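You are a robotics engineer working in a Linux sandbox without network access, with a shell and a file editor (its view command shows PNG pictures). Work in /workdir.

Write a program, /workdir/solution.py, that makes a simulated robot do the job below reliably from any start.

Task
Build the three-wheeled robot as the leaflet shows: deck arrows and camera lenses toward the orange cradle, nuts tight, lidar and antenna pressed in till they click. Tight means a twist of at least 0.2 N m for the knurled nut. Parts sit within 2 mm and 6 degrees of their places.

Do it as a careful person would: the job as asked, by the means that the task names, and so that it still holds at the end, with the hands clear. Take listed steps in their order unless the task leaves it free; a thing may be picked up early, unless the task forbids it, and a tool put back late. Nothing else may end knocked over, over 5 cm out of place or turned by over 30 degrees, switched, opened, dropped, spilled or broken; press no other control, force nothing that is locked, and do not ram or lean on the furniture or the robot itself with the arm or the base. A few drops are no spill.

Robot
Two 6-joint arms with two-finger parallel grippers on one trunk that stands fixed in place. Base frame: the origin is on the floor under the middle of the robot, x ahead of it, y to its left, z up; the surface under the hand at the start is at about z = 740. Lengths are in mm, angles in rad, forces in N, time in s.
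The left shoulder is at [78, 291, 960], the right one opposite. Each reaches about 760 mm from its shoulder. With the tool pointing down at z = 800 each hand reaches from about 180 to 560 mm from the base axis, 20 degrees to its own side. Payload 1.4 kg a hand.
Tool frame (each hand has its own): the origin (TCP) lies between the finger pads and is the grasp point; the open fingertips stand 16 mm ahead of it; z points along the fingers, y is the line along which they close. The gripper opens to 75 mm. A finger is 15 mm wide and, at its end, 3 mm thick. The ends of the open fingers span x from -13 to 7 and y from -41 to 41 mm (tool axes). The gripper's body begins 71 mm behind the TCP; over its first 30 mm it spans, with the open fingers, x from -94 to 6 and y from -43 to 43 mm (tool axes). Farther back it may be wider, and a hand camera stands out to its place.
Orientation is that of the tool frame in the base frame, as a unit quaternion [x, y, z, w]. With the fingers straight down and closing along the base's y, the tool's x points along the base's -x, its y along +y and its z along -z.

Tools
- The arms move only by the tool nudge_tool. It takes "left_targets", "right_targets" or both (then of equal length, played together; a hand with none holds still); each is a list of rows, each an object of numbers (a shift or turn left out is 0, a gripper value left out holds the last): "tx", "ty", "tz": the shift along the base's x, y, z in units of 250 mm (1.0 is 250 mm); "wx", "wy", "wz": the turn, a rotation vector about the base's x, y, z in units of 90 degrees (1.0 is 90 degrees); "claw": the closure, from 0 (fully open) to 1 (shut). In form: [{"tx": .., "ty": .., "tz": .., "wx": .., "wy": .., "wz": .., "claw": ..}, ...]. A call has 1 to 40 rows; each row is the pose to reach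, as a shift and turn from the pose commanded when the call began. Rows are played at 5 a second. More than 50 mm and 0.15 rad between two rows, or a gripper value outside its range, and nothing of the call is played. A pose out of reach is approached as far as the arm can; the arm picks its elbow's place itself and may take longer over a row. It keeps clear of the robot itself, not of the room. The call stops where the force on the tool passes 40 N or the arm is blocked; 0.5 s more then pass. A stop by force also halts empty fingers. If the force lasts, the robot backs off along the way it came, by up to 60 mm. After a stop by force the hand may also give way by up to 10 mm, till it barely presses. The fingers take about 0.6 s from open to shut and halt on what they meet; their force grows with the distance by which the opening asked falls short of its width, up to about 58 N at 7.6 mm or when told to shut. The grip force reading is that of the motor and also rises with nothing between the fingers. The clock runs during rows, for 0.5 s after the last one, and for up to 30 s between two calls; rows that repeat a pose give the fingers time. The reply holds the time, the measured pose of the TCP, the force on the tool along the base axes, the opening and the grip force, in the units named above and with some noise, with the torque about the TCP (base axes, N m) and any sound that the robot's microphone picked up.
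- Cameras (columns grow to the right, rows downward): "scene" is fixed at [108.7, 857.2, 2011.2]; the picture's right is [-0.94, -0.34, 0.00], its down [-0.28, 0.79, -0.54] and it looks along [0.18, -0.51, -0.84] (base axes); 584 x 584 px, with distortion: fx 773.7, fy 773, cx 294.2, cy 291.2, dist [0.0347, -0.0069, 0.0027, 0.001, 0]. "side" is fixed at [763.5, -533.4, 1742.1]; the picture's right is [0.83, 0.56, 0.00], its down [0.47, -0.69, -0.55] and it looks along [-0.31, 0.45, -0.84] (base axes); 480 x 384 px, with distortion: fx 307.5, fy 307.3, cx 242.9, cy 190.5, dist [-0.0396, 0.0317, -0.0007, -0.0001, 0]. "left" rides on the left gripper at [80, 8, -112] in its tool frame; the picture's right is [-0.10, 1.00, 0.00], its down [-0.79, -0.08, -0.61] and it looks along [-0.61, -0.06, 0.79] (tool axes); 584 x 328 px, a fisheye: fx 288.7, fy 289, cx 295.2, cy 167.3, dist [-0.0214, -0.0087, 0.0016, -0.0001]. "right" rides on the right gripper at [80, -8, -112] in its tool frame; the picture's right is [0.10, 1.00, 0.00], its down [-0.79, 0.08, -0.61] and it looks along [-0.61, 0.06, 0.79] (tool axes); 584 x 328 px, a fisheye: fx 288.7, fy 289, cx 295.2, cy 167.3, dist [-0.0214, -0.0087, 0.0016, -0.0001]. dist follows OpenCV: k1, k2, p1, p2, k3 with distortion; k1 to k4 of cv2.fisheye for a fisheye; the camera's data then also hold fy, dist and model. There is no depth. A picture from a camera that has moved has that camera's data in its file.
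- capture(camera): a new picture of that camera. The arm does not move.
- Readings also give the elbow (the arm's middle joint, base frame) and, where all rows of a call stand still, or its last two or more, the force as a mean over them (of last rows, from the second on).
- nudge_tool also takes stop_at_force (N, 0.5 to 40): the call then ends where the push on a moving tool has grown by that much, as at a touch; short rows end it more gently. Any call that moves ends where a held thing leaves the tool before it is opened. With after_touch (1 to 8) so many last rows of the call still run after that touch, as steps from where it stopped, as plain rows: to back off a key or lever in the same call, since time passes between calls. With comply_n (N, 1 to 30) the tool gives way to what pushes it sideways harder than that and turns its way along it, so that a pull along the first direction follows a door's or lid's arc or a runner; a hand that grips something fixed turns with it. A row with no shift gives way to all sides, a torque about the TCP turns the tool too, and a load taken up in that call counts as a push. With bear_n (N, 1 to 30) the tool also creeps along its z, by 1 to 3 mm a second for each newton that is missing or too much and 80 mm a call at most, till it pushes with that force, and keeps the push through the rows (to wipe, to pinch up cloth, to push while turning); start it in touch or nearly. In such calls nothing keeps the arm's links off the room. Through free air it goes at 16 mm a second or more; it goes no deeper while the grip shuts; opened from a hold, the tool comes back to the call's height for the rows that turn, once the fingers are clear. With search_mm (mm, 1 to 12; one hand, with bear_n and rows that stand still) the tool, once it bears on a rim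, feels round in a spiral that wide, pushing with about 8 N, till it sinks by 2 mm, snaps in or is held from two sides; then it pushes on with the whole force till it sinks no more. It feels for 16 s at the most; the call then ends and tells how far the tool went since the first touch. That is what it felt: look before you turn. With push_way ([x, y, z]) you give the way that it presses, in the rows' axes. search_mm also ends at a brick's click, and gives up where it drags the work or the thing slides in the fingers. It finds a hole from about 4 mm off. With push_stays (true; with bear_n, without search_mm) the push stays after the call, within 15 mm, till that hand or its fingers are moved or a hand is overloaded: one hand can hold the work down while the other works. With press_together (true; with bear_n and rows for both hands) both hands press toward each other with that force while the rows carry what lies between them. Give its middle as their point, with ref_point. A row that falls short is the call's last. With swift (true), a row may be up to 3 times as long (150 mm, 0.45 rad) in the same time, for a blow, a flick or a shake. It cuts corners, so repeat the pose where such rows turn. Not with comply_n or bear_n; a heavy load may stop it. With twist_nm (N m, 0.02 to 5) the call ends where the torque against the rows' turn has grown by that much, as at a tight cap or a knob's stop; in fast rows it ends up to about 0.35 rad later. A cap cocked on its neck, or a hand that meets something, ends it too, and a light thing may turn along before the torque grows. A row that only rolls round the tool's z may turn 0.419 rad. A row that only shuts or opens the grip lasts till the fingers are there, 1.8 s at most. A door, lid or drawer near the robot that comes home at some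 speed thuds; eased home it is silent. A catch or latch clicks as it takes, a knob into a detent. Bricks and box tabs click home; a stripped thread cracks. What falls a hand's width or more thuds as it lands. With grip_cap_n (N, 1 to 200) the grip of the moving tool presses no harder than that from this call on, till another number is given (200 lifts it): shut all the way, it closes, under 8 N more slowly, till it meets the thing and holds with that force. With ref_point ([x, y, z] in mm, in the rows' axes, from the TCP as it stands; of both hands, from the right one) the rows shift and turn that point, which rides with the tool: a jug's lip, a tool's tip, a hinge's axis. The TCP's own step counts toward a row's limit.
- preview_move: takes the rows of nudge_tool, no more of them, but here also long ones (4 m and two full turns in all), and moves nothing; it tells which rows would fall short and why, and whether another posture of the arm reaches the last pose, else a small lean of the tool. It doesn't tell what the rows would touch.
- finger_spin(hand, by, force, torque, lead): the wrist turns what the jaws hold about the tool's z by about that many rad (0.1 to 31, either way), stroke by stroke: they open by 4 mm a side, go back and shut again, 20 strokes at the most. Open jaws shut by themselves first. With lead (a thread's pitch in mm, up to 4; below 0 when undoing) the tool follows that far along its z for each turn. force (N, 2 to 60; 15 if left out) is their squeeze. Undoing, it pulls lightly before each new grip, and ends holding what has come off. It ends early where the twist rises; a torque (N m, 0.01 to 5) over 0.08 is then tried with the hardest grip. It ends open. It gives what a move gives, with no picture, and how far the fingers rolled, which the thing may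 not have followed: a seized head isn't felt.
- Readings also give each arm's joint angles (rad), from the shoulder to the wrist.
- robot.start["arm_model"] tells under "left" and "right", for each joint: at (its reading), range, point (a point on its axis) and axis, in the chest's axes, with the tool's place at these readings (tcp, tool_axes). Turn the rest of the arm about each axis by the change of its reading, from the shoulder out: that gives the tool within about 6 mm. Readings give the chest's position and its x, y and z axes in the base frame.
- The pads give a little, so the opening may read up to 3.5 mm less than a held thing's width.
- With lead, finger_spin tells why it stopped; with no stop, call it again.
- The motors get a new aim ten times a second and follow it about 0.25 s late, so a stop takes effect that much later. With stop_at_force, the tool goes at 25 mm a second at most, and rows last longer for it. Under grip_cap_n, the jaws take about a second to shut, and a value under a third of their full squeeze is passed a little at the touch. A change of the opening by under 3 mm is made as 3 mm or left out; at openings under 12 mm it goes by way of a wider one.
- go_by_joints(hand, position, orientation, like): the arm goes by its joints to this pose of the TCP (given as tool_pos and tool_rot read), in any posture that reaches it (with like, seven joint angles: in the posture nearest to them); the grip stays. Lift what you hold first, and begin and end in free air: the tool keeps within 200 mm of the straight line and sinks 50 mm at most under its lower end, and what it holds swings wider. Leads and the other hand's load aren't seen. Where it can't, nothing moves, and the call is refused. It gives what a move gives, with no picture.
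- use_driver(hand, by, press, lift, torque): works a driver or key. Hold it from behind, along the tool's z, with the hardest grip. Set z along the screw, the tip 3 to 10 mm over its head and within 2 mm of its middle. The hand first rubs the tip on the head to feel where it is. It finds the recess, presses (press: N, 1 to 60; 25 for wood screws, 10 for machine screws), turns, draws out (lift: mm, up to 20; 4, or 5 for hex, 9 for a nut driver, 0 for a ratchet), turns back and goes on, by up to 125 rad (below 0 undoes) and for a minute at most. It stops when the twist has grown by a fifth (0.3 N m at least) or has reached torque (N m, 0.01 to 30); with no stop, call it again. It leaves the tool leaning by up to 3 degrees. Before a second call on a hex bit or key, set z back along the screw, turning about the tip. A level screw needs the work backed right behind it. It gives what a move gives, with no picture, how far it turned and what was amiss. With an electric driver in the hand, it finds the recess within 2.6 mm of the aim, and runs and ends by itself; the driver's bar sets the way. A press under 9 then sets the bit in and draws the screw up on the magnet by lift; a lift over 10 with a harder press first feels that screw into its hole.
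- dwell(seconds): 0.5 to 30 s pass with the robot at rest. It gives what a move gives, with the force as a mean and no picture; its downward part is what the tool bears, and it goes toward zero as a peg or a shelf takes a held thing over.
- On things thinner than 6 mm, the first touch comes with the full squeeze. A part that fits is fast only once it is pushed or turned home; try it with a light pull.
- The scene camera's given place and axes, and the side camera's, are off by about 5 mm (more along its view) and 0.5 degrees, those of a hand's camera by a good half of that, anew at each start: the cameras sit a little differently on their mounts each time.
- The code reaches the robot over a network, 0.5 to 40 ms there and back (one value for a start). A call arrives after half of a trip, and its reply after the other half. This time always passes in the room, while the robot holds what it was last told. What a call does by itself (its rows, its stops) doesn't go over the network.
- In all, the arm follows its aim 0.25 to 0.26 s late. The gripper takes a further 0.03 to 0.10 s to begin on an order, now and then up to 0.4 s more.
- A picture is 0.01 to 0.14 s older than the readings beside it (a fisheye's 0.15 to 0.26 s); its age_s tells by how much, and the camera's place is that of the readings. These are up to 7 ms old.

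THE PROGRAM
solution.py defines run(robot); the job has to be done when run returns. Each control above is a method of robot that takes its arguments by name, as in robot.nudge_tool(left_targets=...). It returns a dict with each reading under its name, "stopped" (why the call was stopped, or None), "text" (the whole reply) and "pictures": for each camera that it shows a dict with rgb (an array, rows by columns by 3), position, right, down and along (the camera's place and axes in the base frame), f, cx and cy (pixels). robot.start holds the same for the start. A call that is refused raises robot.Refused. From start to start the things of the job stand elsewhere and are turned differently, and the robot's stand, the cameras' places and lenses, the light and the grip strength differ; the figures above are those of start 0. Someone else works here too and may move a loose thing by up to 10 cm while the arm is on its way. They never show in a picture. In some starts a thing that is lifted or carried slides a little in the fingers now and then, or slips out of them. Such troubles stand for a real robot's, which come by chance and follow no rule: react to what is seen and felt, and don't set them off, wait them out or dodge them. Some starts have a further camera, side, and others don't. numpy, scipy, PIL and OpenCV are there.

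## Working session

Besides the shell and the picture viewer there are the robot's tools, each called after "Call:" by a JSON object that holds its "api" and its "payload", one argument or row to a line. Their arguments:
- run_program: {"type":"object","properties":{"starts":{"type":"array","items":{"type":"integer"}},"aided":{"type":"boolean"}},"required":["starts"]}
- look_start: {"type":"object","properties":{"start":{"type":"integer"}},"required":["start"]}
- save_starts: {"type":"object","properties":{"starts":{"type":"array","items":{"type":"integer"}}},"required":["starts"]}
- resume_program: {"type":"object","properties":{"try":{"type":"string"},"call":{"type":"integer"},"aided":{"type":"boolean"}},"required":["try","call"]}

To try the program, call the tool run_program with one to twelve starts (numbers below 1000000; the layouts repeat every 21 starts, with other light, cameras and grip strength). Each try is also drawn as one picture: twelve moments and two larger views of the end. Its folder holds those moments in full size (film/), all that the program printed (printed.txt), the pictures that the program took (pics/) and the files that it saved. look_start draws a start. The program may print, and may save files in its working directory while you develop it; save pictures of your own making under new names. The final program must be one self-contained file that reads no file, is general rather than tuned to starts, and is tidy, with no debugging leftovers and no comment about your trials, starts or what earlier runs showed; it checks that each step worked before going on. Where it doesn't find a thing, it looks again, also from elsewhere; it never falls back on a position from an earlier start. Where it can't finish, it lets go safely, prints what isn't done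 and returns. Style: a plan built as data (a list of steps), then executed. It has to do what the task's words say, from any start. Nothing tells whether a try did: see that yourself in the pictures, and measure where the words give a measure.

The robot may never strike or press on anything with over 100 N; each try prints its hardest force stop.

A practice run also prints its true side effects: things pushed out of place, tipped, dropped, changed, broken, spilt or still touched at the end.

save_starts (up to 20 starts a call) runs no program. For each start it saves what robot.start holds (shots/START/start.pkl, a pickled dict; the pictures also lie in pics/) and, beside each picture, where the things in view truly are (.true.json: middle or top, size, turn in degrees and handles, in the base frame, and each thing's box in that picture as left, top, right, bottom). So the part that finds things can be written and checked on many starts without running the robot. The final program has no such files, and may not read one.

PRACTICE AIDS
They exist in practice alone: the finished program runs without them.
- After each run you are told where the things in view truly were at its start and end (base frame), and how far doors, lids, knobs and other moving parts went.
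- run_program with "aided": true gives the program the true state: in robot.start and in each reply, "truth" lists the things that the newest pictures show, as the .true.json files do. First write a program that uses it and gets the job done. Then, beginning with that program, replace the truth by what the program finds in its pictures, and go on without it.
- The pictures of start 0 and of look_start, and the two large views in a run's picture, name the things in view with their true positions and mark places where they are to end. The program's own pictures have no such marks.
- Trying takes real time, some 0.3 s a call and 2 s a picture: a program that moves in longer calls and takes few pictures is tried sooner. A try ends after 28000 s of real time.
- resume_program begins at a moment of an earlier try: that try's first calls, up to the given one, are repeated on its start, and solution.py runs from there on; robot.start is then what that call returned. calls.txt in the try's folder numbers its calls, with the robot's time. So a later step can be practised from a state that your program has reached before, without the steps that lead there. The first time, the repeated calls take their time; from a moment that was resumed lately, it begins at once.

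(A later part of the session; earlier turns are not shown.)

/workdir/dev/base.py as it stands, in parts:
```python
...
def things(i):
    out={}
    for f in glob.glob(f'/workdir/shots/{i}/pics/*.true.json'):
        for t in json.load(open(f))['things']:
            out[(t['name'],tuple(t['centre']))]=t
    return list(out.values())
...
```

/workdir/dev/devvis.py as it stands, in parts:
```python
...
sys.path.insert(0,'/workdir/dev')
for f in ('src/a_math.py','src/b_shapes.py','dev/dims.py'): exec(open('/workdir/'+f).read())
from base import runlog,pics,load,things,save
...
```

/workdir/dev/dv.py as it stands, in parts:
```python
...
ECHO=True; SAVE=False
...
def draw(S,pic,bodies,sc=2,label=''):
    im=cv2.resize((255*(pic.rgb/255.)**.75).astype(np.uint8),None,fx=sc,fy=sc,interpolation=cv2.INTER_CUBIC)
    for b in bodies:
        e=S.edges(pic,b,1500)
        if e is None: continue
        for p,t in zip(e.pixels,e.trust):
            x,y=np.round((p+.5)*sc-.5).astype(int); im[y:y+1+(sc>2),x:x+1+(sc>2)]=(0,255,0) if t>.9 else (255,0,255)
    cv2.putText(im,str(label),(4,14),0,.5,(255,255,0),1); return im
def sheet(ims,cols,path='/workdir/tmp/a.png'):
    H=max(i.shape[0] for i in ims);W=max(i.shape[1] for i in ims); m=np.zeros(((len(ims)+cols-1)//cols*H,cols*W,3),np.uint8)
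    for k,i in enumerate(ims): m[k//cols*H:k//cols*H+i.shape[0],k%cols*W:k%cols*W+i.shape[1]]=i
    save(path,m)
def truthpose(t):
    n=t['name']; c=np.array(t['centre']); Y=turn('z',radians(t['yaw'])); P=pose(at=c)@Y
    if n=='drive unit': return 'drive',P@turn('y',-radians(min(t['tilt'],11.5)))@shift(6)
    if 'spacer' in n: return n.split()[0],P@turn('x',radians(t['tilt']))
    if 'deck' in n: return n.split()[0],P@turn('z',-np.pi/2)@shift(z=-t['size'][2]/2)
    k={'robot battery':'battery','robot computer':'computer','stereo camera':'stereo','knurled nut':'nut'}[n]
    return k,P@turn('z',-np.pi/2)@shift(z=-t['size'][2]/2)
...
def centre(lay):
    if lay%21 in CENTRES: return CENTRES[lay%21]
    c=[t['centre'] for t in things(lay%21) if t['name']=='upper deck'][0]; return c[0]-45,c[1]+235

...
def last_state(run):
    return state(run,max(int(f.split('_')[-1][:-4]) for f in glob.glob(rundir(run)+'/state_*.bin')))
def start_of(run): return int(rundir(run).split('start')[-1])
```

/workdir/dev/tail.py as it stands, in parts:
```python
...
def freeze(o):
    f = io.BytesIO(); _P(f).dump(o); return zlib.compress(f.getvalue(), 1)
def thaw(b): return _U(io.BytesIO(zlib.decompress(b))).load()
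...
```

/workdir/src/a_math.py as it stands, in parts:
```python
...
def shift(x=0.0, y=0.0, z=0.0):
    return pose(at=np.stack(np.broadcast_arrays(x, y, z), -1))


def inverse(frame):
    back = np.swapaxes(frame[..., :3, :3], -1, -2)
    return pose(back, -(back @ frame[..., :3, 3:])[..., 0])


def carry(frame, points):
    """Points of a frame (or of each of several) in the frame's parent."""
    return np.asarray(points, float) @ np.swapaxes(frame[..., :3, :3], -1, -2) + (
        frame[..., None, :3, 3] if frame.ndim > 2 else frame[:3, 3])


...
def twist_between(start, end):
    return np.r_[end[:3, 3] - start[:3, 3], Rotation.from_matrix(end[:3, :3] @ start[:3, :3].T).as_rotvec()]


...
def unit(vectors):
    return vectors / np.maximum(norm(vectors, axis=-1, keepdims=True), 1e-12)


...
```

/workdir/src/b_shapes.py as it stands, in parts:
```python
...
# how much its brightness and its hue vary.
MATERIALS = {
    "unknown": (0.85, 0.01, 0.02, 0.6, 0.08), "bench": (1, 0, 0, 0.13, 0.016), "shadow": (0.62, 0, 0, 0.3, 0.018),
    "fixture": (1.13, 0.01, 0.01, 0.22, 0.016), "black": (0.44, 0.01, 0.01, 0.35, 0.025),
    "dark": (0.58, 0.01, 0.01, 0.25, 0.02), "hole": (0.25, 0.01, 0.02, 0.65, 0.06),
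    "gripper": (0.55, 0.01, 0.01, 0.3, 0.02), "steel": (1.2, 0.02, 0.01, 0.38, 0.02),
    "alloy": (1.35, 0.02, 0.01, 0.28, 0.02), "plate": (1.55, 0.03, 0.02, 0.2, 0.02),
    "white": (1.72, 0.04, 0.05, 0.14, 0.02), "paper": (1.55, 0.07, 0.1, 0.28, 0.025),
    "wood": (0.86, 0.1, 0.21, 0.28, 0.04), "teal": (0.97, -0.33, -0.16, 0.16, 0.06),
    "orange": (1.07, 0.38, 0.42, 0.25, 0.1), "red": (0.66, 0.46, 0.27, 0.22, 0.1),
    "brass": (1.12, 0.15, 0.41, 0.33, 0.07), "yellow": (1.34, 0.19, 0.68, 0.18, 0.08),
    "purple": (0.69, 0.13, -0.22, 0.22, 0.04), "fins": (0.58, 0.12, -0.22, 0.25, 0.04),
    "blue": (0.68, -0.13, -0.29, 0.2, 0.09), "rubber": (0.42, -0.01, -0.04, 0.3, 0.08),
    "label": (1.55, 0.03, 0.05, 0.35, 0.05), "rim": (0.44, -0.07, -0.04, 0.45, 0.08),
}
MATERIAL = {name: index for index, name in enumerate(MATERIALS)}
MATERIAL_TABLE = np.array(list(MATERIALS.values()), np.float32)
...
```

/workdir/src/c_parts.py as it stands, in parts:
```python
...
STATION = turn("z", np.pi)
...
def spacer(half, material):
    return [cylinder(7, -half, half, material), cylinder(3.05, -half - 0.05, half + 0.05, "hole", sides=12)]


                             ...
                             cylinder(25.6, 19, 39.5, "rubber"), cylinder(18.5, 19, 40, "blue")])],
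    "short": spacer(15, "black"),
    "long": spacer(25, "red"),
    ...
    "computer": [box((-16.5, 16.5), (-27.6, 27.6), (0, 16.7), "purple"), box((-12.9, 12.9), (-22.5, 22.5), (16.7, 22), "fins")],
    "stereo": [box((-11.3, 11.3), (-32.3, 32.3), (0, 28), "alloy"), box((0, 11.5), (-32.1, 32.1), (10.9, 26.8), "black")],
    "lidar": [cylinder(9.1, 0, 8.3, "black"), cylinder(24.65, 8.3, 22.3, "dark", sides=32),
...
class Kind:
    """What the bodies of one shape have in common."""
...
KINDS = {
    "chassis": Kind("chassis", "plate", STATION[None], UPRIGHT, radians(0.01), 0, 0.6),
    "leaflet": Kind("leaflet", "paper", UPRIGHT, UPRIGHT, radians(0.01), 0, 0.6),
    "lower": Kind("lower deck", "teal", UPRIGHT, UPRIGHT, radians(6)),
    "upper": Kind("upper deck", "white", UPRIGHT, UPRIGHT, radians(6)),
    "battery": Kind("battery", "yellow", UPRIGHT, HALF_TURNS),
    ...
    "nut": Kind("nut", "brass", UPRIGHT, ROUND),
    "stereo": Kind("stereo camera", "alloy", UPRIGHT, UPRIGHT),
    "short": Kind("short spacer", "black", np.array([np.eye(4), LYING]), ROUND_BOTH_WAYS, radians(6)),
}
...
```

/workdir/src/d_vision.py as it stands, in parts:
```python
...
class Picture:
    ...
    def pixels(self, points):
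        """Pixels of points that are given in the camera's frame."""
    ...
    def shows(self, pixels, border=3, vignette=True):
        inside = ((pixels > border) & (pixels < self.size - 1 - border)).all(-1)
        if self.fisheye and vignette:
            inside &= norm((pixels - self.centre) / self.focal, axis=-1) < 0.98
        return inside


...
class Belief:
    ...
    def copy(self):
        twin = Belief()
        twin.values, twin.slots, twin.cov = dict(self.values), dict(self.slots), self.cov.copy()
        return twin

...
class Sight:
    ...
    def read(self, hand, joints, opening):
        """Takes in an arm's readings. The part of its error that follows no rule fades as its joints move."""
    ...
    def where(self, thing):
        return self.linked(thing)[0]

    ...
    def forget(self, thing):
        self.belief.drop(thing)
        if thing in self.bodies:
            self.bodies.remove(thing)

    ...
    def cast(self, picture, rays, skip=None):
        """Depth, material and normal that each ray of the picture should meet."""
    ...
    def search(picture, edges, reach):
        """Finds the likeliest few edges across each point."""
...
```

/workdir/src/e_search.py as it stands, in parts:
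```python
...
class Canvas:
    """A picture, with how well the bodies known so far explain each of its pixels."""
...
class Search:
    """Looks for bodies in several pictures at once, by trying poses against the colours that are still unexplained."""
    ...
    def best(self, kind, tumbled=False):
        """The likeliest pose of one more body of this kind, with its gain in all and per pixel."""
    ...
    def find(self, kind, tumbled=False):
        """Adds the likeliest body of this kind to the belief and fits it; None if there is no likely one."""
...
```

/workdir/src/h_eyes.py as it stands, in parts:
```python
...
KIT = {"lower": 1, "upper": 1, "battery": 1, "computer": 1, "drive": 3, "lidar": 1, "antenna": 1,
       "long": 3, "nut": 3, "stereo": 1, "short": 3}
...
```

```bash
cd /workdir && cat dev/tail.py dev/dv.py dev/build.py dev/m_survey.py; ls; ls tmp | head -80
```

```text
# ======================================================================== dev tail
import pickle, time, traceback, io, base64, zlib, os
np.set_printoptions(precision=2, suppress=True, linewidth=220)
_T0 = time.time(); _NOTES = []; _TAPE = None
def _fmt(a):
    if isinstance(a, (float, np.floating)): return f"{a:.2f}"
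    if isinstance(a, (list, tuple)): return "(" + " ".join(_fmt(b) for b in a) + ")"
    return str(a)
def note(*a):
    _NOTES.append(f"[{len(_TAPE.log) - 1 + _TAPE.base if _TAPE else 0} {time.time() - _T0:.0f}s] " + " ".join(_fmt(b) for b in a))
    if ECHO: print(_NOTES[-1])
ECHO = False
class Tape:
    def __init__(s, robot):
        s._r = robot; s.start = robot.start; s.Refused = robot.Refused; s.base = 0
        s.log = [("start", {}, s.slim(robot.start), 0)]; s.spent = 0
    def slim(s, r):
        r = dict(r)
        if "pictures" in r:
            r["pictures"] = {c: {**p, "rgb": cv2.imencode(".png", np.asarray(p["rgb"]))[1].tobytes()} for c, p in r["pictures"].items()}
        return r
    def __getattr__(s, name):
        def call(**kw):
            t = time.time()
            try: r = getattr(s._r, name)(**kw)
            except s.Refused as e:
                s.log.append((name, kw, {"refused": str(e)}, time.time() - t)); note("REFUSED", name, e); raise
            s.log.append((name, kw, s.slim(r), time.time() - t)); s.spent += time.time() - t
            return r
        return call
class _P(pickle.Pickler):
    def persistent_id(s, o):
        if isinstance(o, type) and globals().get(o.__name__) is o and o.__module__ == Trouble.__module__: return ("g", o.__name__)
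        if isinstance(o, Shape):
            for k, v in SHAPES.items():
                if v is o: return ("s", k)
        if isinstance(o, Tape): return ("r", 0)
class _U(pickle.Unpickler):
    def persistent_load(s, i): return globals()[i[1]] if i[0] == "g" else SHAPES[i[1]] if i[0] == "s" else _TAPE
def freeze(o):
    f = io.BytesIO(); _P(f).dump(o); return zlib.compress(f.getvalue(), 1)
def thaw(b): return _U(io.BytesIO(zlib.decompress(b))).load()
def checkpoint(o, name=""):
    if SAVE:
        n = len(_TAPE.log) - 1 + _TAPE.base
        open(f"state_{n}.bin", "wb").write(freeze(o)); note("checkpoint", name)
SAVE = True
_final_run = globals().get("run")
def run(robot):
    global _TAPE
    _TAPE = Tape(robot)
    try: dev_main(_TAPE)
    except BaseException:
        note(traceback.format_exc()); print(traceback.format_exc()[-300:])
    finally:
        pickle.dump(_TAPE.log, open("tape.pkl", "wb")); open("notes.txt", "w").write("\n".join(_NOTES) + "\n")
        print(f"calls {len(_TAPE.log) - 1} pics {sum(e[0] == 'capture' for e in _TAPE.log)} real {time.time() - _T0:.0f}s in calls {_TAPE.spent:.0f}s")
import sys,pickle,glob,json,time,os
sys.path.insert(0,'/workdir/dev')
for f in sorted(glob.glob('/workdir/src/*.py'))+['/workdir/dev/tail.py']: exec(compile(open(f).read(),f,'exec'))
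from base import runlog,pics,load,things,save
ECHO=True; SAVE=False
def rundir(run):
    a=str(run).split('_'); return glob.glob(f'/workdir/runs/{int(a[0]):03d}_'+('start'+a[1] if len(a)>1 else '*'))[0]
def tape(run):
    L=pickle.load(open(rundir(run)+'/tape.pkl','rb'))
    for e in L:
        for p in e[2].get('pictures',{}).values(): p['rgb']=cv2.imdecode(np.frombuffer(p['rgb'],np.uint8),1)
    return L
def state(run,n): return thaw(open(f'{rundir(run)}/state_{n}.bin','rb').read())
class Replay:
    """feeds the recorded replies in order, whatever is asked"""
    class Refused(Exception): pass
    class End(BaseException): pass
    def __init__(s,L,i=0,stop=None): s.L=L; s.i=i; s.start=L[i][2]; s.stop=stop or len(L)-1
    def __getattr__(s,name):
        def call(**kw):
            if s.i>=s.stop: raise Replay.End()
            s.i+=1; e=s.L[s.i]
            assert e[0]==name and set(e[1])>={k for k in kw if 'targets' in k} and e[1].get('camera')==kw.get('camera'),(s.i,e[0],list(e[1]),name,list(kw))
            return e[2]
        return call
def rd(S,r):
    for h in HANDS:
        q=np.array(r[h+'_joint angles']); s=SIDE[h]; q=np.array([s*q[0],q[1],q[3],q[4],s*(q[5]-np.pi/2),s*q[6]])
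        S.read(h,q,r[h+'_gripper_width'])
def draw(S,pic,bodies,sc=2,label=''):
    im=cv2.resize((255*(pic.rgb/255.)**.75).astype(np.uint8),None,fx=sc,fy=sc,interpolation=cv2.INTER_CUBIC)
    for b in bodies:
        e=S.edges(pic,b,1500)
        if e is None: continue
        for p,t in zip(e.pixels,e.trust):
            x,y=np.round((p+.5)*sc-.5).astype(int); im[y:y+1+(sc>2),x:x+1+(sc>2)]=(0,255,0) if t>.9 else (255,0,255)
    cv2.putText(im,str(label),(4,14),0,.5,(255,255,0),1); return im
def sheet(ims,cols,path='/workdir/tmp/a.png'):
    H=max(i.shape[0] for i in ims);W=max(i.shape[1] for i in ims); m=np.zeros(((len(ims)+cols-1)//cols*H,cols*W,3),np.uint8)
    for k,i in enumerate(ims): m[k//cols*H:k//cols*H+i.shape[0],k%cols*W:k%cols*W+i.shape[1]]=i
    save(path,m)
def truthpose(t):
    n=t['name']; c=np.array(t['centre']); Y=turn('z',radians(t['yaw'])); P=pose(at=c)@Y
    if n=='drive unit': return 'drive',P@turn('y',-radians(min(t['tilt'],11.5)))@shift(6)
    if 'spacer' in n: return n.split()[0],P@turn('x',radians(t['tilt']))
    if 'deck' in n: return n.split()[0],P@turn('z',-np.pi/2)@shift(z=-t['size'][2]/2)
    k={'robot battery':'battery','robot computer':'computer','stereo camera':'stereo','knurled nut':'nut'}[n]
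    return k,P@turn('z',-np.pi/2)@shift(z=-t['size'][2]/2)
CENTRES={0:(425,-20),4:(475,-70),6:(475,30)}
def centre(lay):
    if lay%21 in CENTRES: return CENTRES[lay%21]
    c=[t['centre'] for t in things(lay%21) if t['name']=='upper deck'][0]; return c[0]-45,c[1]+235

def views(run):
    """yields (index, camera, picture data, last readings) and every reading in between via cb"""
    L=tape(run); return L
class Feed:
    """walks a tape: readings go into the rig, pictures are returned"""
    def __init__(s,run,rig=None,i=0):
        s.L=tape(run); s.i=i; s.start=s.L[0][2]; s.rig=rig or Rig(s); s.S=s.rig.sight
    def next(s):
        while s.i+1<len(s.L):
            s.i+=1; n,kw,r,_=s.L[s.i]
            if n=='capture': return s.S.take(kw['camera'],r['pictures'][kw['camera']])
            if 'refused' not in r: s.rig.take_in(r)
def last_state(run):
    return state(run,max(int(f.split('_')[-1][:-4]) for f in glob.glob(rundir(run)+'/state_*.bin')))
def start_of(run): return int(rundir(run).split('start')[-1])
#!/usr/bin/env python
"""build.py            -> final solution.py (no #dbg lines)
build.py MAIN.py [k=v] -> dev solution.py with tail and dev_main from MAIN.py"""
import sys,glob,re
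src="\n\n".join(open(f).read().strip("\n")+"\n" for f in sorted(glob.glob('/workdir/src/*.py')))
if len(sys.argv)<2:
    src="".join(l for l in src.splitlines(True) if not l.rstrip().endswith('#dbg'))
else:
    src+=open('/workdir/dev/tail.py').read()+"\n"+open(sys.argv[1]).read()+"\n"+"".join(a+"\n" for a in sys.argv[2:])
compile(src,'solution.py','exec')
open('/workdir/solution.py','w').write(src); print('built',src.count("\n"),'lines')
def dev_main(robot):
    rig = Rig(robot); eyes = Eyes(rig)
    eyes.calibrate(); checkpoint(eyes, "calibrated")
    eyes.sweep(); checkpoint(eyes, "swept")
dev
pics
runs
shots
solution.py
src
start0
tmp
a.png
b.png
ba.py
ba005.pkl
ba2.py
batch.pkl
c1.py
c2.py
c3.py
col.pkl
col.py
col2.py
col3.npy
col3.py
col4.py
crop.py
e1.py
e2.py
e3.py
e4.py
e5.py
f1.py
fixedcams.pkl
g.py
j.py
j2.py
j3.py
jm.py
jm2.py
jm3.py
k.py
lf.py
lf2.py
m0.png
m1.png
m2.png
m3.png
match005.pkl
med.py
med2.py
med3.py
mm.py
mont.py
mounts.pkl
o.py
o2.py
o3.py
o4.py
o5.py
r1.py
r2.py
res.py
seq.pkl
sharp.py
show.py
t0.py
t1.py
tr.py
tri.py
```

```bash
cd /workdir && cat tmp/c1.py tmp/tr.py; cat dev/base.py; ls runs; ls runs/012_start5 | head -20; ls start0/pics
```

```text
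exec(open('/workdir/dev/dv.py').read())
run=sys.argv[1]; F=Feed(run); S=F.S; S.random=np.random.default_rng(int(sys.argv[2])); P=[F.next(),F.next()]; ims=[]
for p in P: [S.fit(p,f) for f in S.fingers[p.camera][:2]]
found=[Search(S,[p]).best('chassis') for p in P]
best=max(found,key=lambda f:f[2])
ch=S.add("chassis", shift(*best[0][:3,3])@STATION, spread(35, 35, 0.01, 0.01, 0.01, 8))
for k in range(8):
    p=P[k] if k<2 else F.next()
    if p is None: break
    r=S.relation(ch,p); sd=np.sqrt(np.diag(r@S.belief.cov@r.T))*np.r_[1,1,1,[57.3]*3]; T0=inverse(S.where(p))@S.where(ch); t=time.time()
    sh=S.fit(p,ch)
    print(p.camera,sd,sh and round(sh,2),np.array(S.presence(p,ch)),twist_between(T0,inverse(S.where(p))@S.where(ch))*np.r_[1,1,1,[57.3]*3],round(time.time()-t,2)); ims.append(draw(S,p,[ch],1.4))
print(S.where(ch)[:3,3],centre(int(run.split('_')[1])))
sheet(ims,2)
import json,glob,collections
def things(i):
    out={}
    for f in glob.glob(f'/workdir/shots/{i}/pics/*.true.json'):
        for t in json.load(open(f))['things']:
            out[(t['name'],tuple(t.get('centre',t.get('top',[]))))]=t
    return list(out.values())
if __name__=='__main__':
    by=collections.defaultdict(list)
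    for i in range(21):
        for t in things(i): by[t['name']].append((i,t))
    for n,l in by.items():
        print('==',n,len(l),l[0][1].get('size'),set(k for _,t in l for k in t))
        print(' '.join(f"{i}:({t['centre'][0]:.0f},{t['centre'][1]:.0f},{t['centre'][2]:.0f} y{t['yaw']:.0f} t{t['tilt']})" for i,t in l))
import pickle,json,glob,numpy as np,cv2
from scipy.spatial.transform import Rotation as Rot
def load(i): return pickle.load(open(f'/workdir/shots/{i}/start.pkl','rb'))
def things(i):
    out={}
    for f in glob.glob(f'/workdir/shots/{i}/pics/*.true.json'):
        for t in json.load(open(f))['things']:
            out[(t['name'],tuple(t['centre']))]=t
    return list(out.values())
def loadpic(path):
    d=json.load(open(path[:-4]+'.json')); d['rgb']=cv2.imread(path)[...,::-1].copy(); return d
def camT(p):
    R=np.array([p['right'],p['down'],p['along']],float).T
    u,_,v=np.linalg.svd(R); T=np.eye(4); T[:3,:3]=u@v; T[:3,3]=p['position']; return T
def proj(p,X,T=None):
    if T is None: T=camT(p)
    c=(np.asarray(X,float)-T[:3,3])@T[:3,:3]
    k=p['dist']
    if p['model']=='fisheye':
        r=np.hypot(c[...,0],c[...,1])+1e-9; th=np.arctan2(r,c[...,2]); t2=th*th
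        d=th*(1+t2*(k[0]+t2*(k[1]+t2*(k[2]+t2*k[3]))))/r
        x,y=c[...,0]*d,c[...,1]*d
    else:
        x,y=c[...,0]/c[...,2],c[...,1]/c[...,2]; r2=x*x+y*y
        g=1+r2*(k[0]+r2*(k[1]+r2*k[4]))
        x,y=x*g+2*k[2]*x*y+k[3]*(r2+2*x*x), y*g+k[2]*(r2+2*y*y)+2*k[3]*x*y
    return np.stack([x*p['f']+p['cx'],y*p['fy']+p['cy']],-1)
def ortho(p,z,x0,x1,y0,y1,s=1.0,T=None):
    xs=np.arange(x1,x0,-1/s); ys=np.arange(y1,y0,-1/s)
    X,Y=np.meshgrid(xs,ys,indexing='ij')
    uv=proj(p,np.stack([X,Y,np.full_like(X,z)],-1),T).astype(np.float32)
    return cv2.remap(p['rgb'],uv[...,0],uv[...,1],cv2.INTER_CUBIC)
def save(path,rgb): cv2.imwrite(path,np.ascontiguousarray(rgb[...,::-1]))
def rays(p,uv):
    uv=np.asarray(uv,float); x=(uv[...,0]-p['cx'])/p['f']; y=(uv[...,1]-p['cy'])/p['fy']; k=p['dist']
    if p['model']=='fisheye':
        d=np.hypot(x,y)+1e-12; th=d.copy()
        for _ in range(8): t2=th*th; th=d/(1+t2*(k[0]+t2*(k[1]+t2*(k[2]+t2*k[3]))))
        return np.stack([x/d*np.sin(th),y/d*np.sin(th),np.cos(th)],-1)
    a,b=x.copy(),y.copy()
    for _ in range(8):
        r2=a*a+b*b; g=1+r2*(k[0]+r2*(k[1]+r2*k[4]))
        a,b=(x-2*k[2]*a*b-k[3]*(r2+2*a*a))/g,(y-k[2]*(r2+2*b*b)-2*k[3]*a*b)/g
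    v=np.stack([a,b,np.ones_like(a)],-1); return v/np.linalg.norm(v,axis=-1,keepdims=True)
def runlog(run): return pickle.load(open(glob.glob(f'/workdir/runs/{run}*/log.pkl')[0],'rb'))
def pics(run): return [e for e in runlog(run) if e['kind']=='pic']
003_start21
004_start0
005_start12
006_start9
007_start38
008_start38
009_start17
010_start10
010_start2
010_start7
011_start10
011_start2
012_start0
012_start10
012_start12
012_start13
012_start3
012_start5
012_start7
012_start9
calls.txt
film
film.png
notes.txt
pics
printed.txt
solution.py
state_17.bin
state_41.bin
tape.pkl
000_left.json
000_left.png
000_right.json
000_right.png
000_scene.json
000_scene.png
000_side.json
000_side.png
```

View /workdir/start0/pics/000_scene.png

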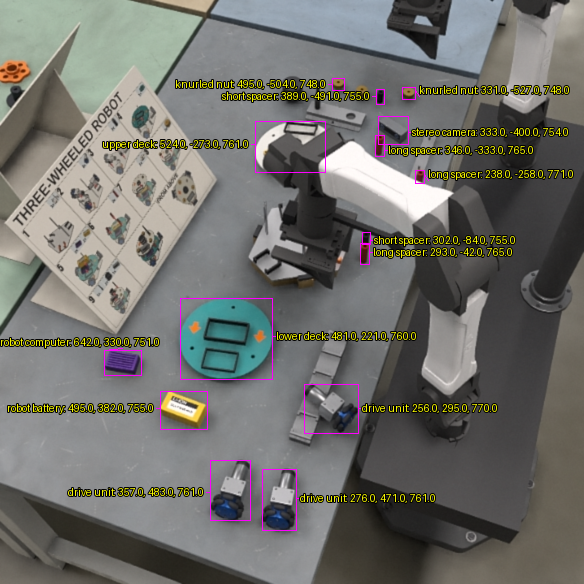

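```bash
cd /workdir && python - <<'EOF'
import re
s=open('src/b_shapes.py').read()
a=s.index('MATERIALS = {'); b=s.index('MATERIAL = {name')
s=s[:a]+'''MATERIALS = {
    "unknown": (0.85, 0.01, 0.02, 0.6, 0.08), "bench": (1, 0, 0, 0.13, 0.016), "shadow": (0.62, 0, 0, 0.3, 0.018),
    "fixture": (1.13, 0.01, 0.01, 0.22, 0.016), "black": (0.43, 0.01, 0.01, 0.3, 0.025),
    "ink": (0.28, 0, -0.01, 0.3, 0.035), "dark": (0.58, 0.01, 0.01, 0.24, 0.02), "hole": (0.3, 0.01, 0.02, 0.65, 0.06),
    "gripper": (0.55, 0.01, 0.01, 0.3, 0.02), "steel": (1.2, 0.02, 0.01, 0.38, 0.02),
    "alloy": (1.48, 0.02, 0.01, 0.24, 0.02), "case": (0.95, 0.02, 0.01, 0.24, 0.02), "plate": (1.68, 0.04, 0.03, 0.16, 0.02),
    "white": (1.72, 0.04, 0.05, 0.14, 0.02), "paper": (1.55, 0.07, 0.1, 0.28, 0.025),
    "wood": (0.86, 0.1, 0.21, 0.28, 0.04), "teal": (0.97, -0.33, -0.16, 0.16, 0.06),
    "orange": (1.07, 0.48, 0.52, 0.25, 0.1), "red": (0.67, 0.5, 0.3, 0.22, 0.1),
    "brass": (1.05, 0.17, 0.45, 0.33, 0.07), "yellow": (1.34, 0.21, 0.72, 0.18, 0.08),
    "purple": (0.78, 0.16, -0.26, 0.22, 0.04), "fins": (0.66, 0.15, -0.25, 0.25, 0.04),
    "blue": (0.68, -0.13, -0.29, 0.2, 0.09), "rubber": (0.4, -0.01, -0.04, 0.3, 0.08),
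    "label": (1.6, 0.03, 0.05, 0.35, 0.05), "rim": (0.4, -0.07, -0.04, 0.45, 0.08),
}
'''+s[b:]
open('src/b_shapes.py','w').write(s)
s=open('src/c_parts.py').read()
s=s.replace('spacer(15, "black")','spacer(15, "ink")').replace('(0, 28), "alloy")','(0, 28), "case")').replace('Kind("stereo camera", "alloy"','Kind("stereo camera", "black"').replace('Kind("short spacer", "black"','Kind("short spacer", "ink"')
open('src/c_parts.py','w').write(s)
EOF
cat > tmp/s1.py <<'EOF'
exec(open('/workdir/dev/dv.py').read()); ECHO=False
run=sys.argv[1]; E=last_state(run); S=E.sight; lay=start_of(run)
for b in list(S.bodies):
    if b.kind in KIT: S.forget(b)
t=time.time(); search=Search(S,E.album); print('canv',round(time.time()-t,1))
C=S.where(E.chassis); Ct=shift(*centre(lay),740)@STATION; G=Ct@inverse(C)
TR=[truthpose(t) for t in things(lay)]
kinds=sys.argv[2].split(',') if len(sys.argv)>2 else KIT
for kind,count in KIT.items():
    if kind not in kinds: continue
    for k in range(count):
        t=time.time(); st=search.random.bit_generator.state; f,g,pp=search.best(kind); search.random.bit_generator.state=st
        b=search.find(kind)
        F=G@(S.where(b) if b else f)
        c=[T for k2,T in TR if k2==kind]; s=''
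        if c:
            T=min(c,key=lambda T:norm(T[:3,3]-F[:3,3])); sym=T@KINDS[kind].turns
            d=min((twist_between(x,F) for x in sym),key=lambda d:norm(d[3:])); s=f'err {d[:3].round(1)} {np.degrees(d[3:]).round(0)}'
        print(f'{kind:9s}{"ok " if b else "NO "} g {g:7.0f} pp {pp:.2f}',F[:3,3].round(0),s,f'{time.time()-t:.1f}s')
open(f'/workdir/tmp/found_{run}.bin','wb').write(freeze(E))
EOF
export OMP_NUM_THREADS=1; (python tmp/s1.py 12_5 > tmp/o1.txt 2>&1 & python tmp/s1.py 12_12 > tmp/o2.txt 2>&1; wait); cat tmp/o1.txt tmp/o2.txt
```

```text
canv 4.4
lower    ok  g  209164 pp 2.81 [592. 222. 749.] err [-8.9  1.4 -2.5] [ -2.   1. -90.] 3.2s
upper    ok  g  216043 pp 3.15 [ 565. -255.  752.] err [-5.2 -0.1 -0.3] [-0.  0.  0.] 2.6s
battery  ok  g   25585 pp 2.28 [720. 377. 739.] err [-8.2  2.3 -1.3] [ 1. -2.  0.] 2.0s
computer ok  g   31558 pp 4.80 [374. 439. 741.] err [-9.   0.6  1. ] [1. 0. 0.] 1.3s
drive    ok  g    7750 pp 0.64 [515. 470. 762.] err [-7.2  1.8 -0.6] [16. 12. -5.] 1.9s
drive    ok  g    9411 pp 0.58 [378. 170. 771.] err [-7.3  0.3 -0.1] [ 2. -0. -0.] 1.6s
drive    NO  g    2477 pp 0.32 [335. 292. 762.] err [-5.7  6.8 -9. ] [ 9. -5. 16.] 1.6s
lidar    NO  g    2179 pp 0.27 [ 547. -359.  740.]  1.8s
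antenna  ok  g    1877 pp 1.43 [ 608. -410.  752.]  2.1s
long     ok  g    6270 pp 2.46 [380. -67. 765.] err [-6.6 -0.  -0.5] [-0.  0.  1.] 1.6s
long     ok  g    5454 pp 2.56 [345. -23. 765.] err [-6.8 -0.  -0.3] [-0.  0. -2.] 1.4s
long     ok  g    3064 pp 2.65 [ 590. -504.  763.] err [-5.5  0.1 -2.1] [-1. -1.  1.] 1.5s
nut      ok  g    7673 pp 3.96 [ 412. -526.  739.] err [-6.5 -0.6 -0.7] [-1.  1. -6.] 1.9s
nut      ok  g    5024 pp 3.92 [ 748. -381.  738.] err [-5.5  0.1 -1.8] [-1. -1. -2.] 1.7s
nut      ok  g    2680 pp 3.54 [ 570. -555.  738.] err [151.4 -30.3  -1. ] [-1.  0. -7.] 1.8s
stereo   NO  g      50 pp 0.02 [306. 296. 742.] err [-145.7  751.     2.3] [-4.  0. 86.] 1.8s
short    ok  g    3791 pp 2.45 [382.   9. 755.] err [-7.5  0.3 -0.2] [-0.  0. -5.] 1.5s
short    ok  g    3448 pp 2.44 [ 356. -477.  753.] err [-6.5 -0.2 -1.6] [0. 0. 7.] 1.9s
short    ok  g    3091 pp 2.03 [ 387. -283.  754.] err [-6.6  0.2 -0.8] [-1.  0. -1.] 2.0s
canv 4.3
lower    ok  g  235445 pp 3.25 [455. 264. 752.] err [ 2.6 -7.5  0.4] [   4.    0. -178.] 2.5s
upper    ok  g  117234 pp 2.98 [ 425. -197.  752.] err [5.2 7.8 0. ] [-0. -0. -0.] 2.8s
battery  ok  g    8713 pp 1.95 [277. 486. 740.] err [ 4.8  7.7 -0.3] [ 1. -1.  1.] 1.1s
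computer ok  g   25452 pp 4.50 [532. 454. 741.] err [4.7 8.6 0.9] [1. 0. 0.] 1.5s
drive    ok  g   10074 pp 0.87 [286. 262. 762.] err [ 3.8  6.6 -0.6] [-0. -1. -0.] 2.0s
drive    ok  g    5451 pp 0.49 [206. 152. 762.] err [ 2.9  7.6 -0.6] [0. 3. 0.] 1.8s
drive    ok  g    3324 pp 0.78 [239. 398. 770.] err [ 3.8  8.1 -0.7] [ 1. -1. -0.] 1.6s
lidar    ok  g    3097 pp 1.69 [131.  19. 740.]  2.0s
antenna  ok  g     992 pp 0.97 [163. 148. 740.]  1.7s
long     ok  g    2842 pp 2.16 [ 544. -288.  765.] err [3.7 7.5 0.1] [-1. -3.  1.] 1.7s
long     ok  g    2768 pp 1.36 [ 519. -426.  763.] err [ 4.3  6.7 -1.9] [-1. -1. -5.] 2.5s
long     ok  g    2418 pp 1.70 [ 298. -304.  763.] err [ 4.7  5.7 -1.6] [-1. -0.  2.] 1.8s
nut      ok  g    9496 pp 3.52 [244. -26. 740.] err [3.8 6.8 0.1] [-0.  0.  4.] 2.0s
nut      ok  g    7832 pp 3.43 [579. -78. 739.] err [ 4.7  6.4 -0.2] [ 1. -3. -4.] 2.0s
nut      ok  g    4379 pp 3.05 [ 583. -335.  739.] err [   8.7 -251.2   -0.6] [ 0. -3. -1.] 2.2s
stereo   ok  g    3530 pp 0.50 [704.  97. 735.] err [427.5 252.7  -4.9] [ -2.   0. 104.] 2.4s
short    ok  g    1445 pp 1.95 [ 459. -308.  746.] err [ 3.7  6.2 -1.3] [1. 3. 0.] 1.8s
short    ok  g    2531 pp 1.44 [532.  10. 753.] err [ 4.   7.  -1.7] [ 0.  0. -2.] 1.9s
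short    ok  g    1094 pp 1.10 [ 344. -415.  748.] err [-110.6 -101.3    0.5] [  1.  -1. -34.] 1.8s
```

```bash
cd /workdir && cat > tmp/v1.py <<'EOF'
exec(open('/workdir/dev/dv.py').read()); ECHO=False
# v1.py run x,y,z[,half] ... : crops of all album pictures round points (truth frame)
run=sys.argv[1]; E=thaw(open(f'/workdir/tmp/found_{run}.bin','rb').read()); S=E.sight; lay=start_of(run)
C=S.where(E.chassis); Ct=shift(*centre(lay),740)@STATION; G=Ct@inverse(C); ims=[]
for a in sys.argv[2:]:
    v=[float(x) for x in a.split(',')]; P=carry(inverse(G),v[:3]); half=v[3] if len(v)>3 else 60; row=[]
    for k,p in enumerate(E.album):
        c=carry(inverse(S.where(p)),P); uv=p.pixels(c)
        if c[2]>0 and p.shows(uv,5):
            if S.cast(p,unit(c)[None])[0][0]<norm(c)-120: continue
            h=max(8,int(half*p.focal[0]/norm(c))); sc=4
            im=draw(S,p,[b for b in S.bodies if b.kind in KIT and norm(S.where(b)[:3,3]-P)<150],sc)
            im=cv2.getRectSubPix(im,(2*h*sc,2*h*sc),tuple(((uv+.5)*sc).tolist())); im=cv2.resize(im,(220,220),interpolation=cv2.INTER_AREA if h*sc>110 else cv2.INTER_CUBIC)
            cv2.putText(im,f'{k} {norm(c):.0f}',(4,14),0,.5,(255,255,0),1); row.append((norm(c)/p.focal[0],im))
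    row=[im for _,im in sorted(row,key=lambda r:r[0])][:5]; ims+=row+[np.zeros((220,220,3),np.uint8)]*(5-len(row))
sheet(ims,5)
EOF
python tmp/v1.py 12_5 547,-359,760 452,-455,755 335,292,762 515,470,762 592,222,752,100
```

```text
(no output)
```

View /workdir/tmp/a.png

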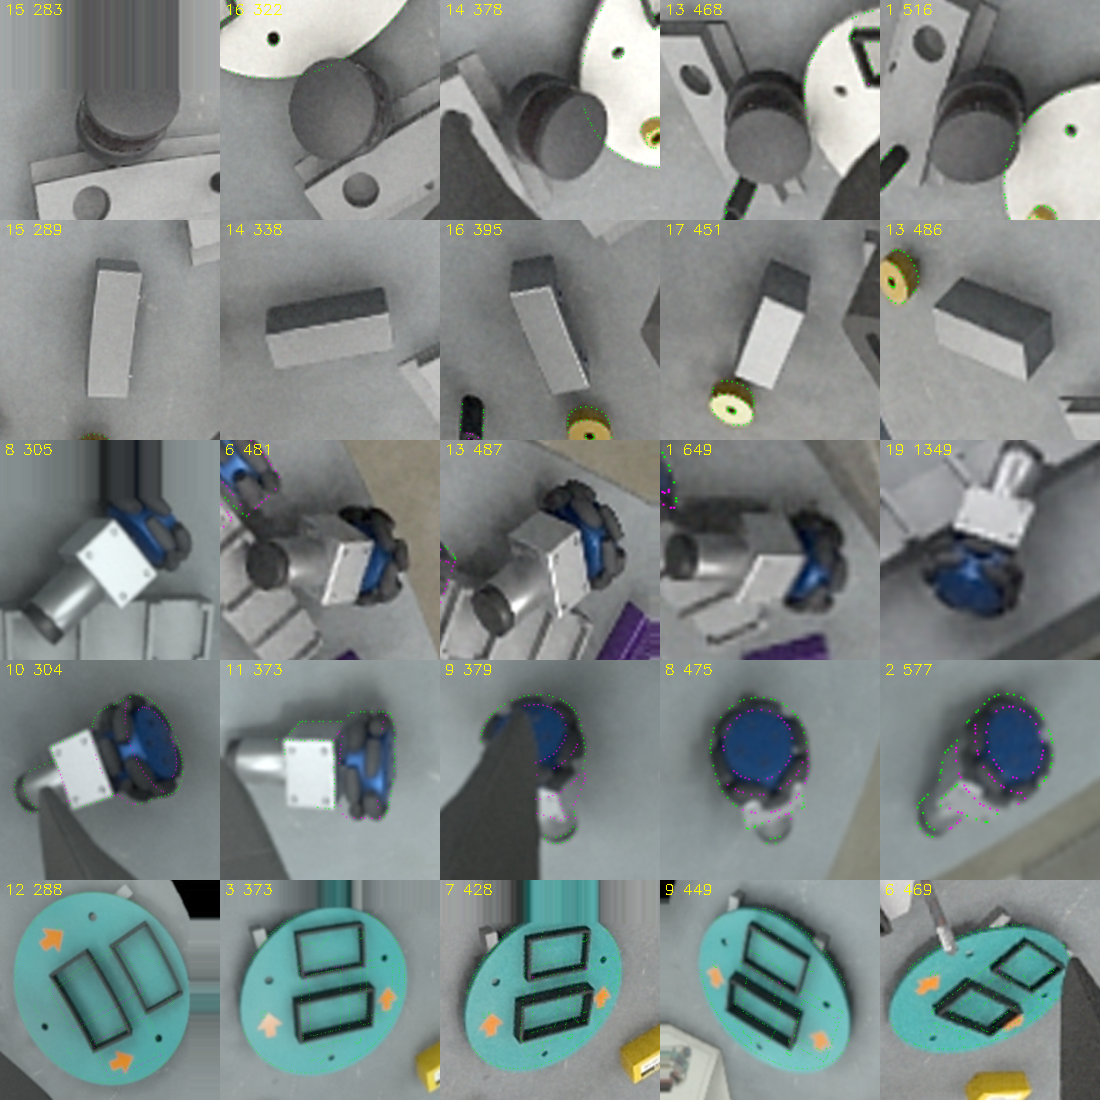

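```bash
cd /workdir && cat > tmp/sh.py <<'EOF'
exec(open('/workdir/dev/dv.py').read()); ECHO=False
ims=[]
for run in ('12_5','12_12'):
    E=thaw(open(f'/workdir/tmp/found_{run}.bin','rb').read()); S=E.sight
    for k in (3,8,10,13,15,16):
        p=E.album[k]; c=Canvas(S,p)
        d,m,n=S.cast(p,c.rays); m=m.reshape(c.shown.shape)
        b=cv2.erode(((m==MATERIAL['bench'])&c.shown).astype(np.uint8),np.ones((5,5)))>0
        t=p.tones[::2,::2,0]; print(run,k,b.sum(),np.percentile(t[b],[.5,2,5,15,50,85,95,99]).round(2))
        g=np.clip(t*128,0,255).astype(np.uint8); im=cv2.applyColorMap(g,cv2.COLORMAP_TURBO)[...,::-1].copy(); im[~b]=p.rgb[::2,::2][~b]//2
        ims.append(cv2.resize(im,None,fx=1.4,fy=1.4))
sheet(ims,3)
EOF
python tmp/sh.py
```

```text
12_5 3 10027 [0.49 0.68 0.79 0.91 0.99 1.05 1.1  1.17]
12_5 8 14881 [0.3  0.48 0.66 0.82 0.99 1.07 1.12 1.8 ]
12_5 10 13263 [0.64 0.71 0.79 0.88 0.99 1.06 1.1  1.13]
12_5 13 15602 [0.36 0.57 0.75 0.86 1.   1.08 1.12 1.17]
12_5 15 13845 [0.46 0.57 0.73 0.82 0.99 1.1  1.17 1.23]
12_5 16 11980 [0.36 0.49 0.68 0.84 0.98 1.07 1.11 1.17]
12_12 3 10761 [0.36 0.43 0.5  0.67 0.99 1.12 1.34 1.38]
12_12 8 11092 [0.35 0.45 0.57 0.74 1.03 1.18 1.24 1.34]
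12_12 10 13226 [0.31 0.54 0.74 0.87 0.99 1.1  1.17 1.33]
12_12 13 8222 [0.32 0.39 0.56 0.79 1.   1.14 1.36 1.44]
12_12 15 14291 [0.54 0.6  0.72 0.84 0.99 1.22 1.31 1.4 ]
12_12 16 12095 [0.77 0.82 0.85 0.88 0.98 1.12 1.15 1.18]
```

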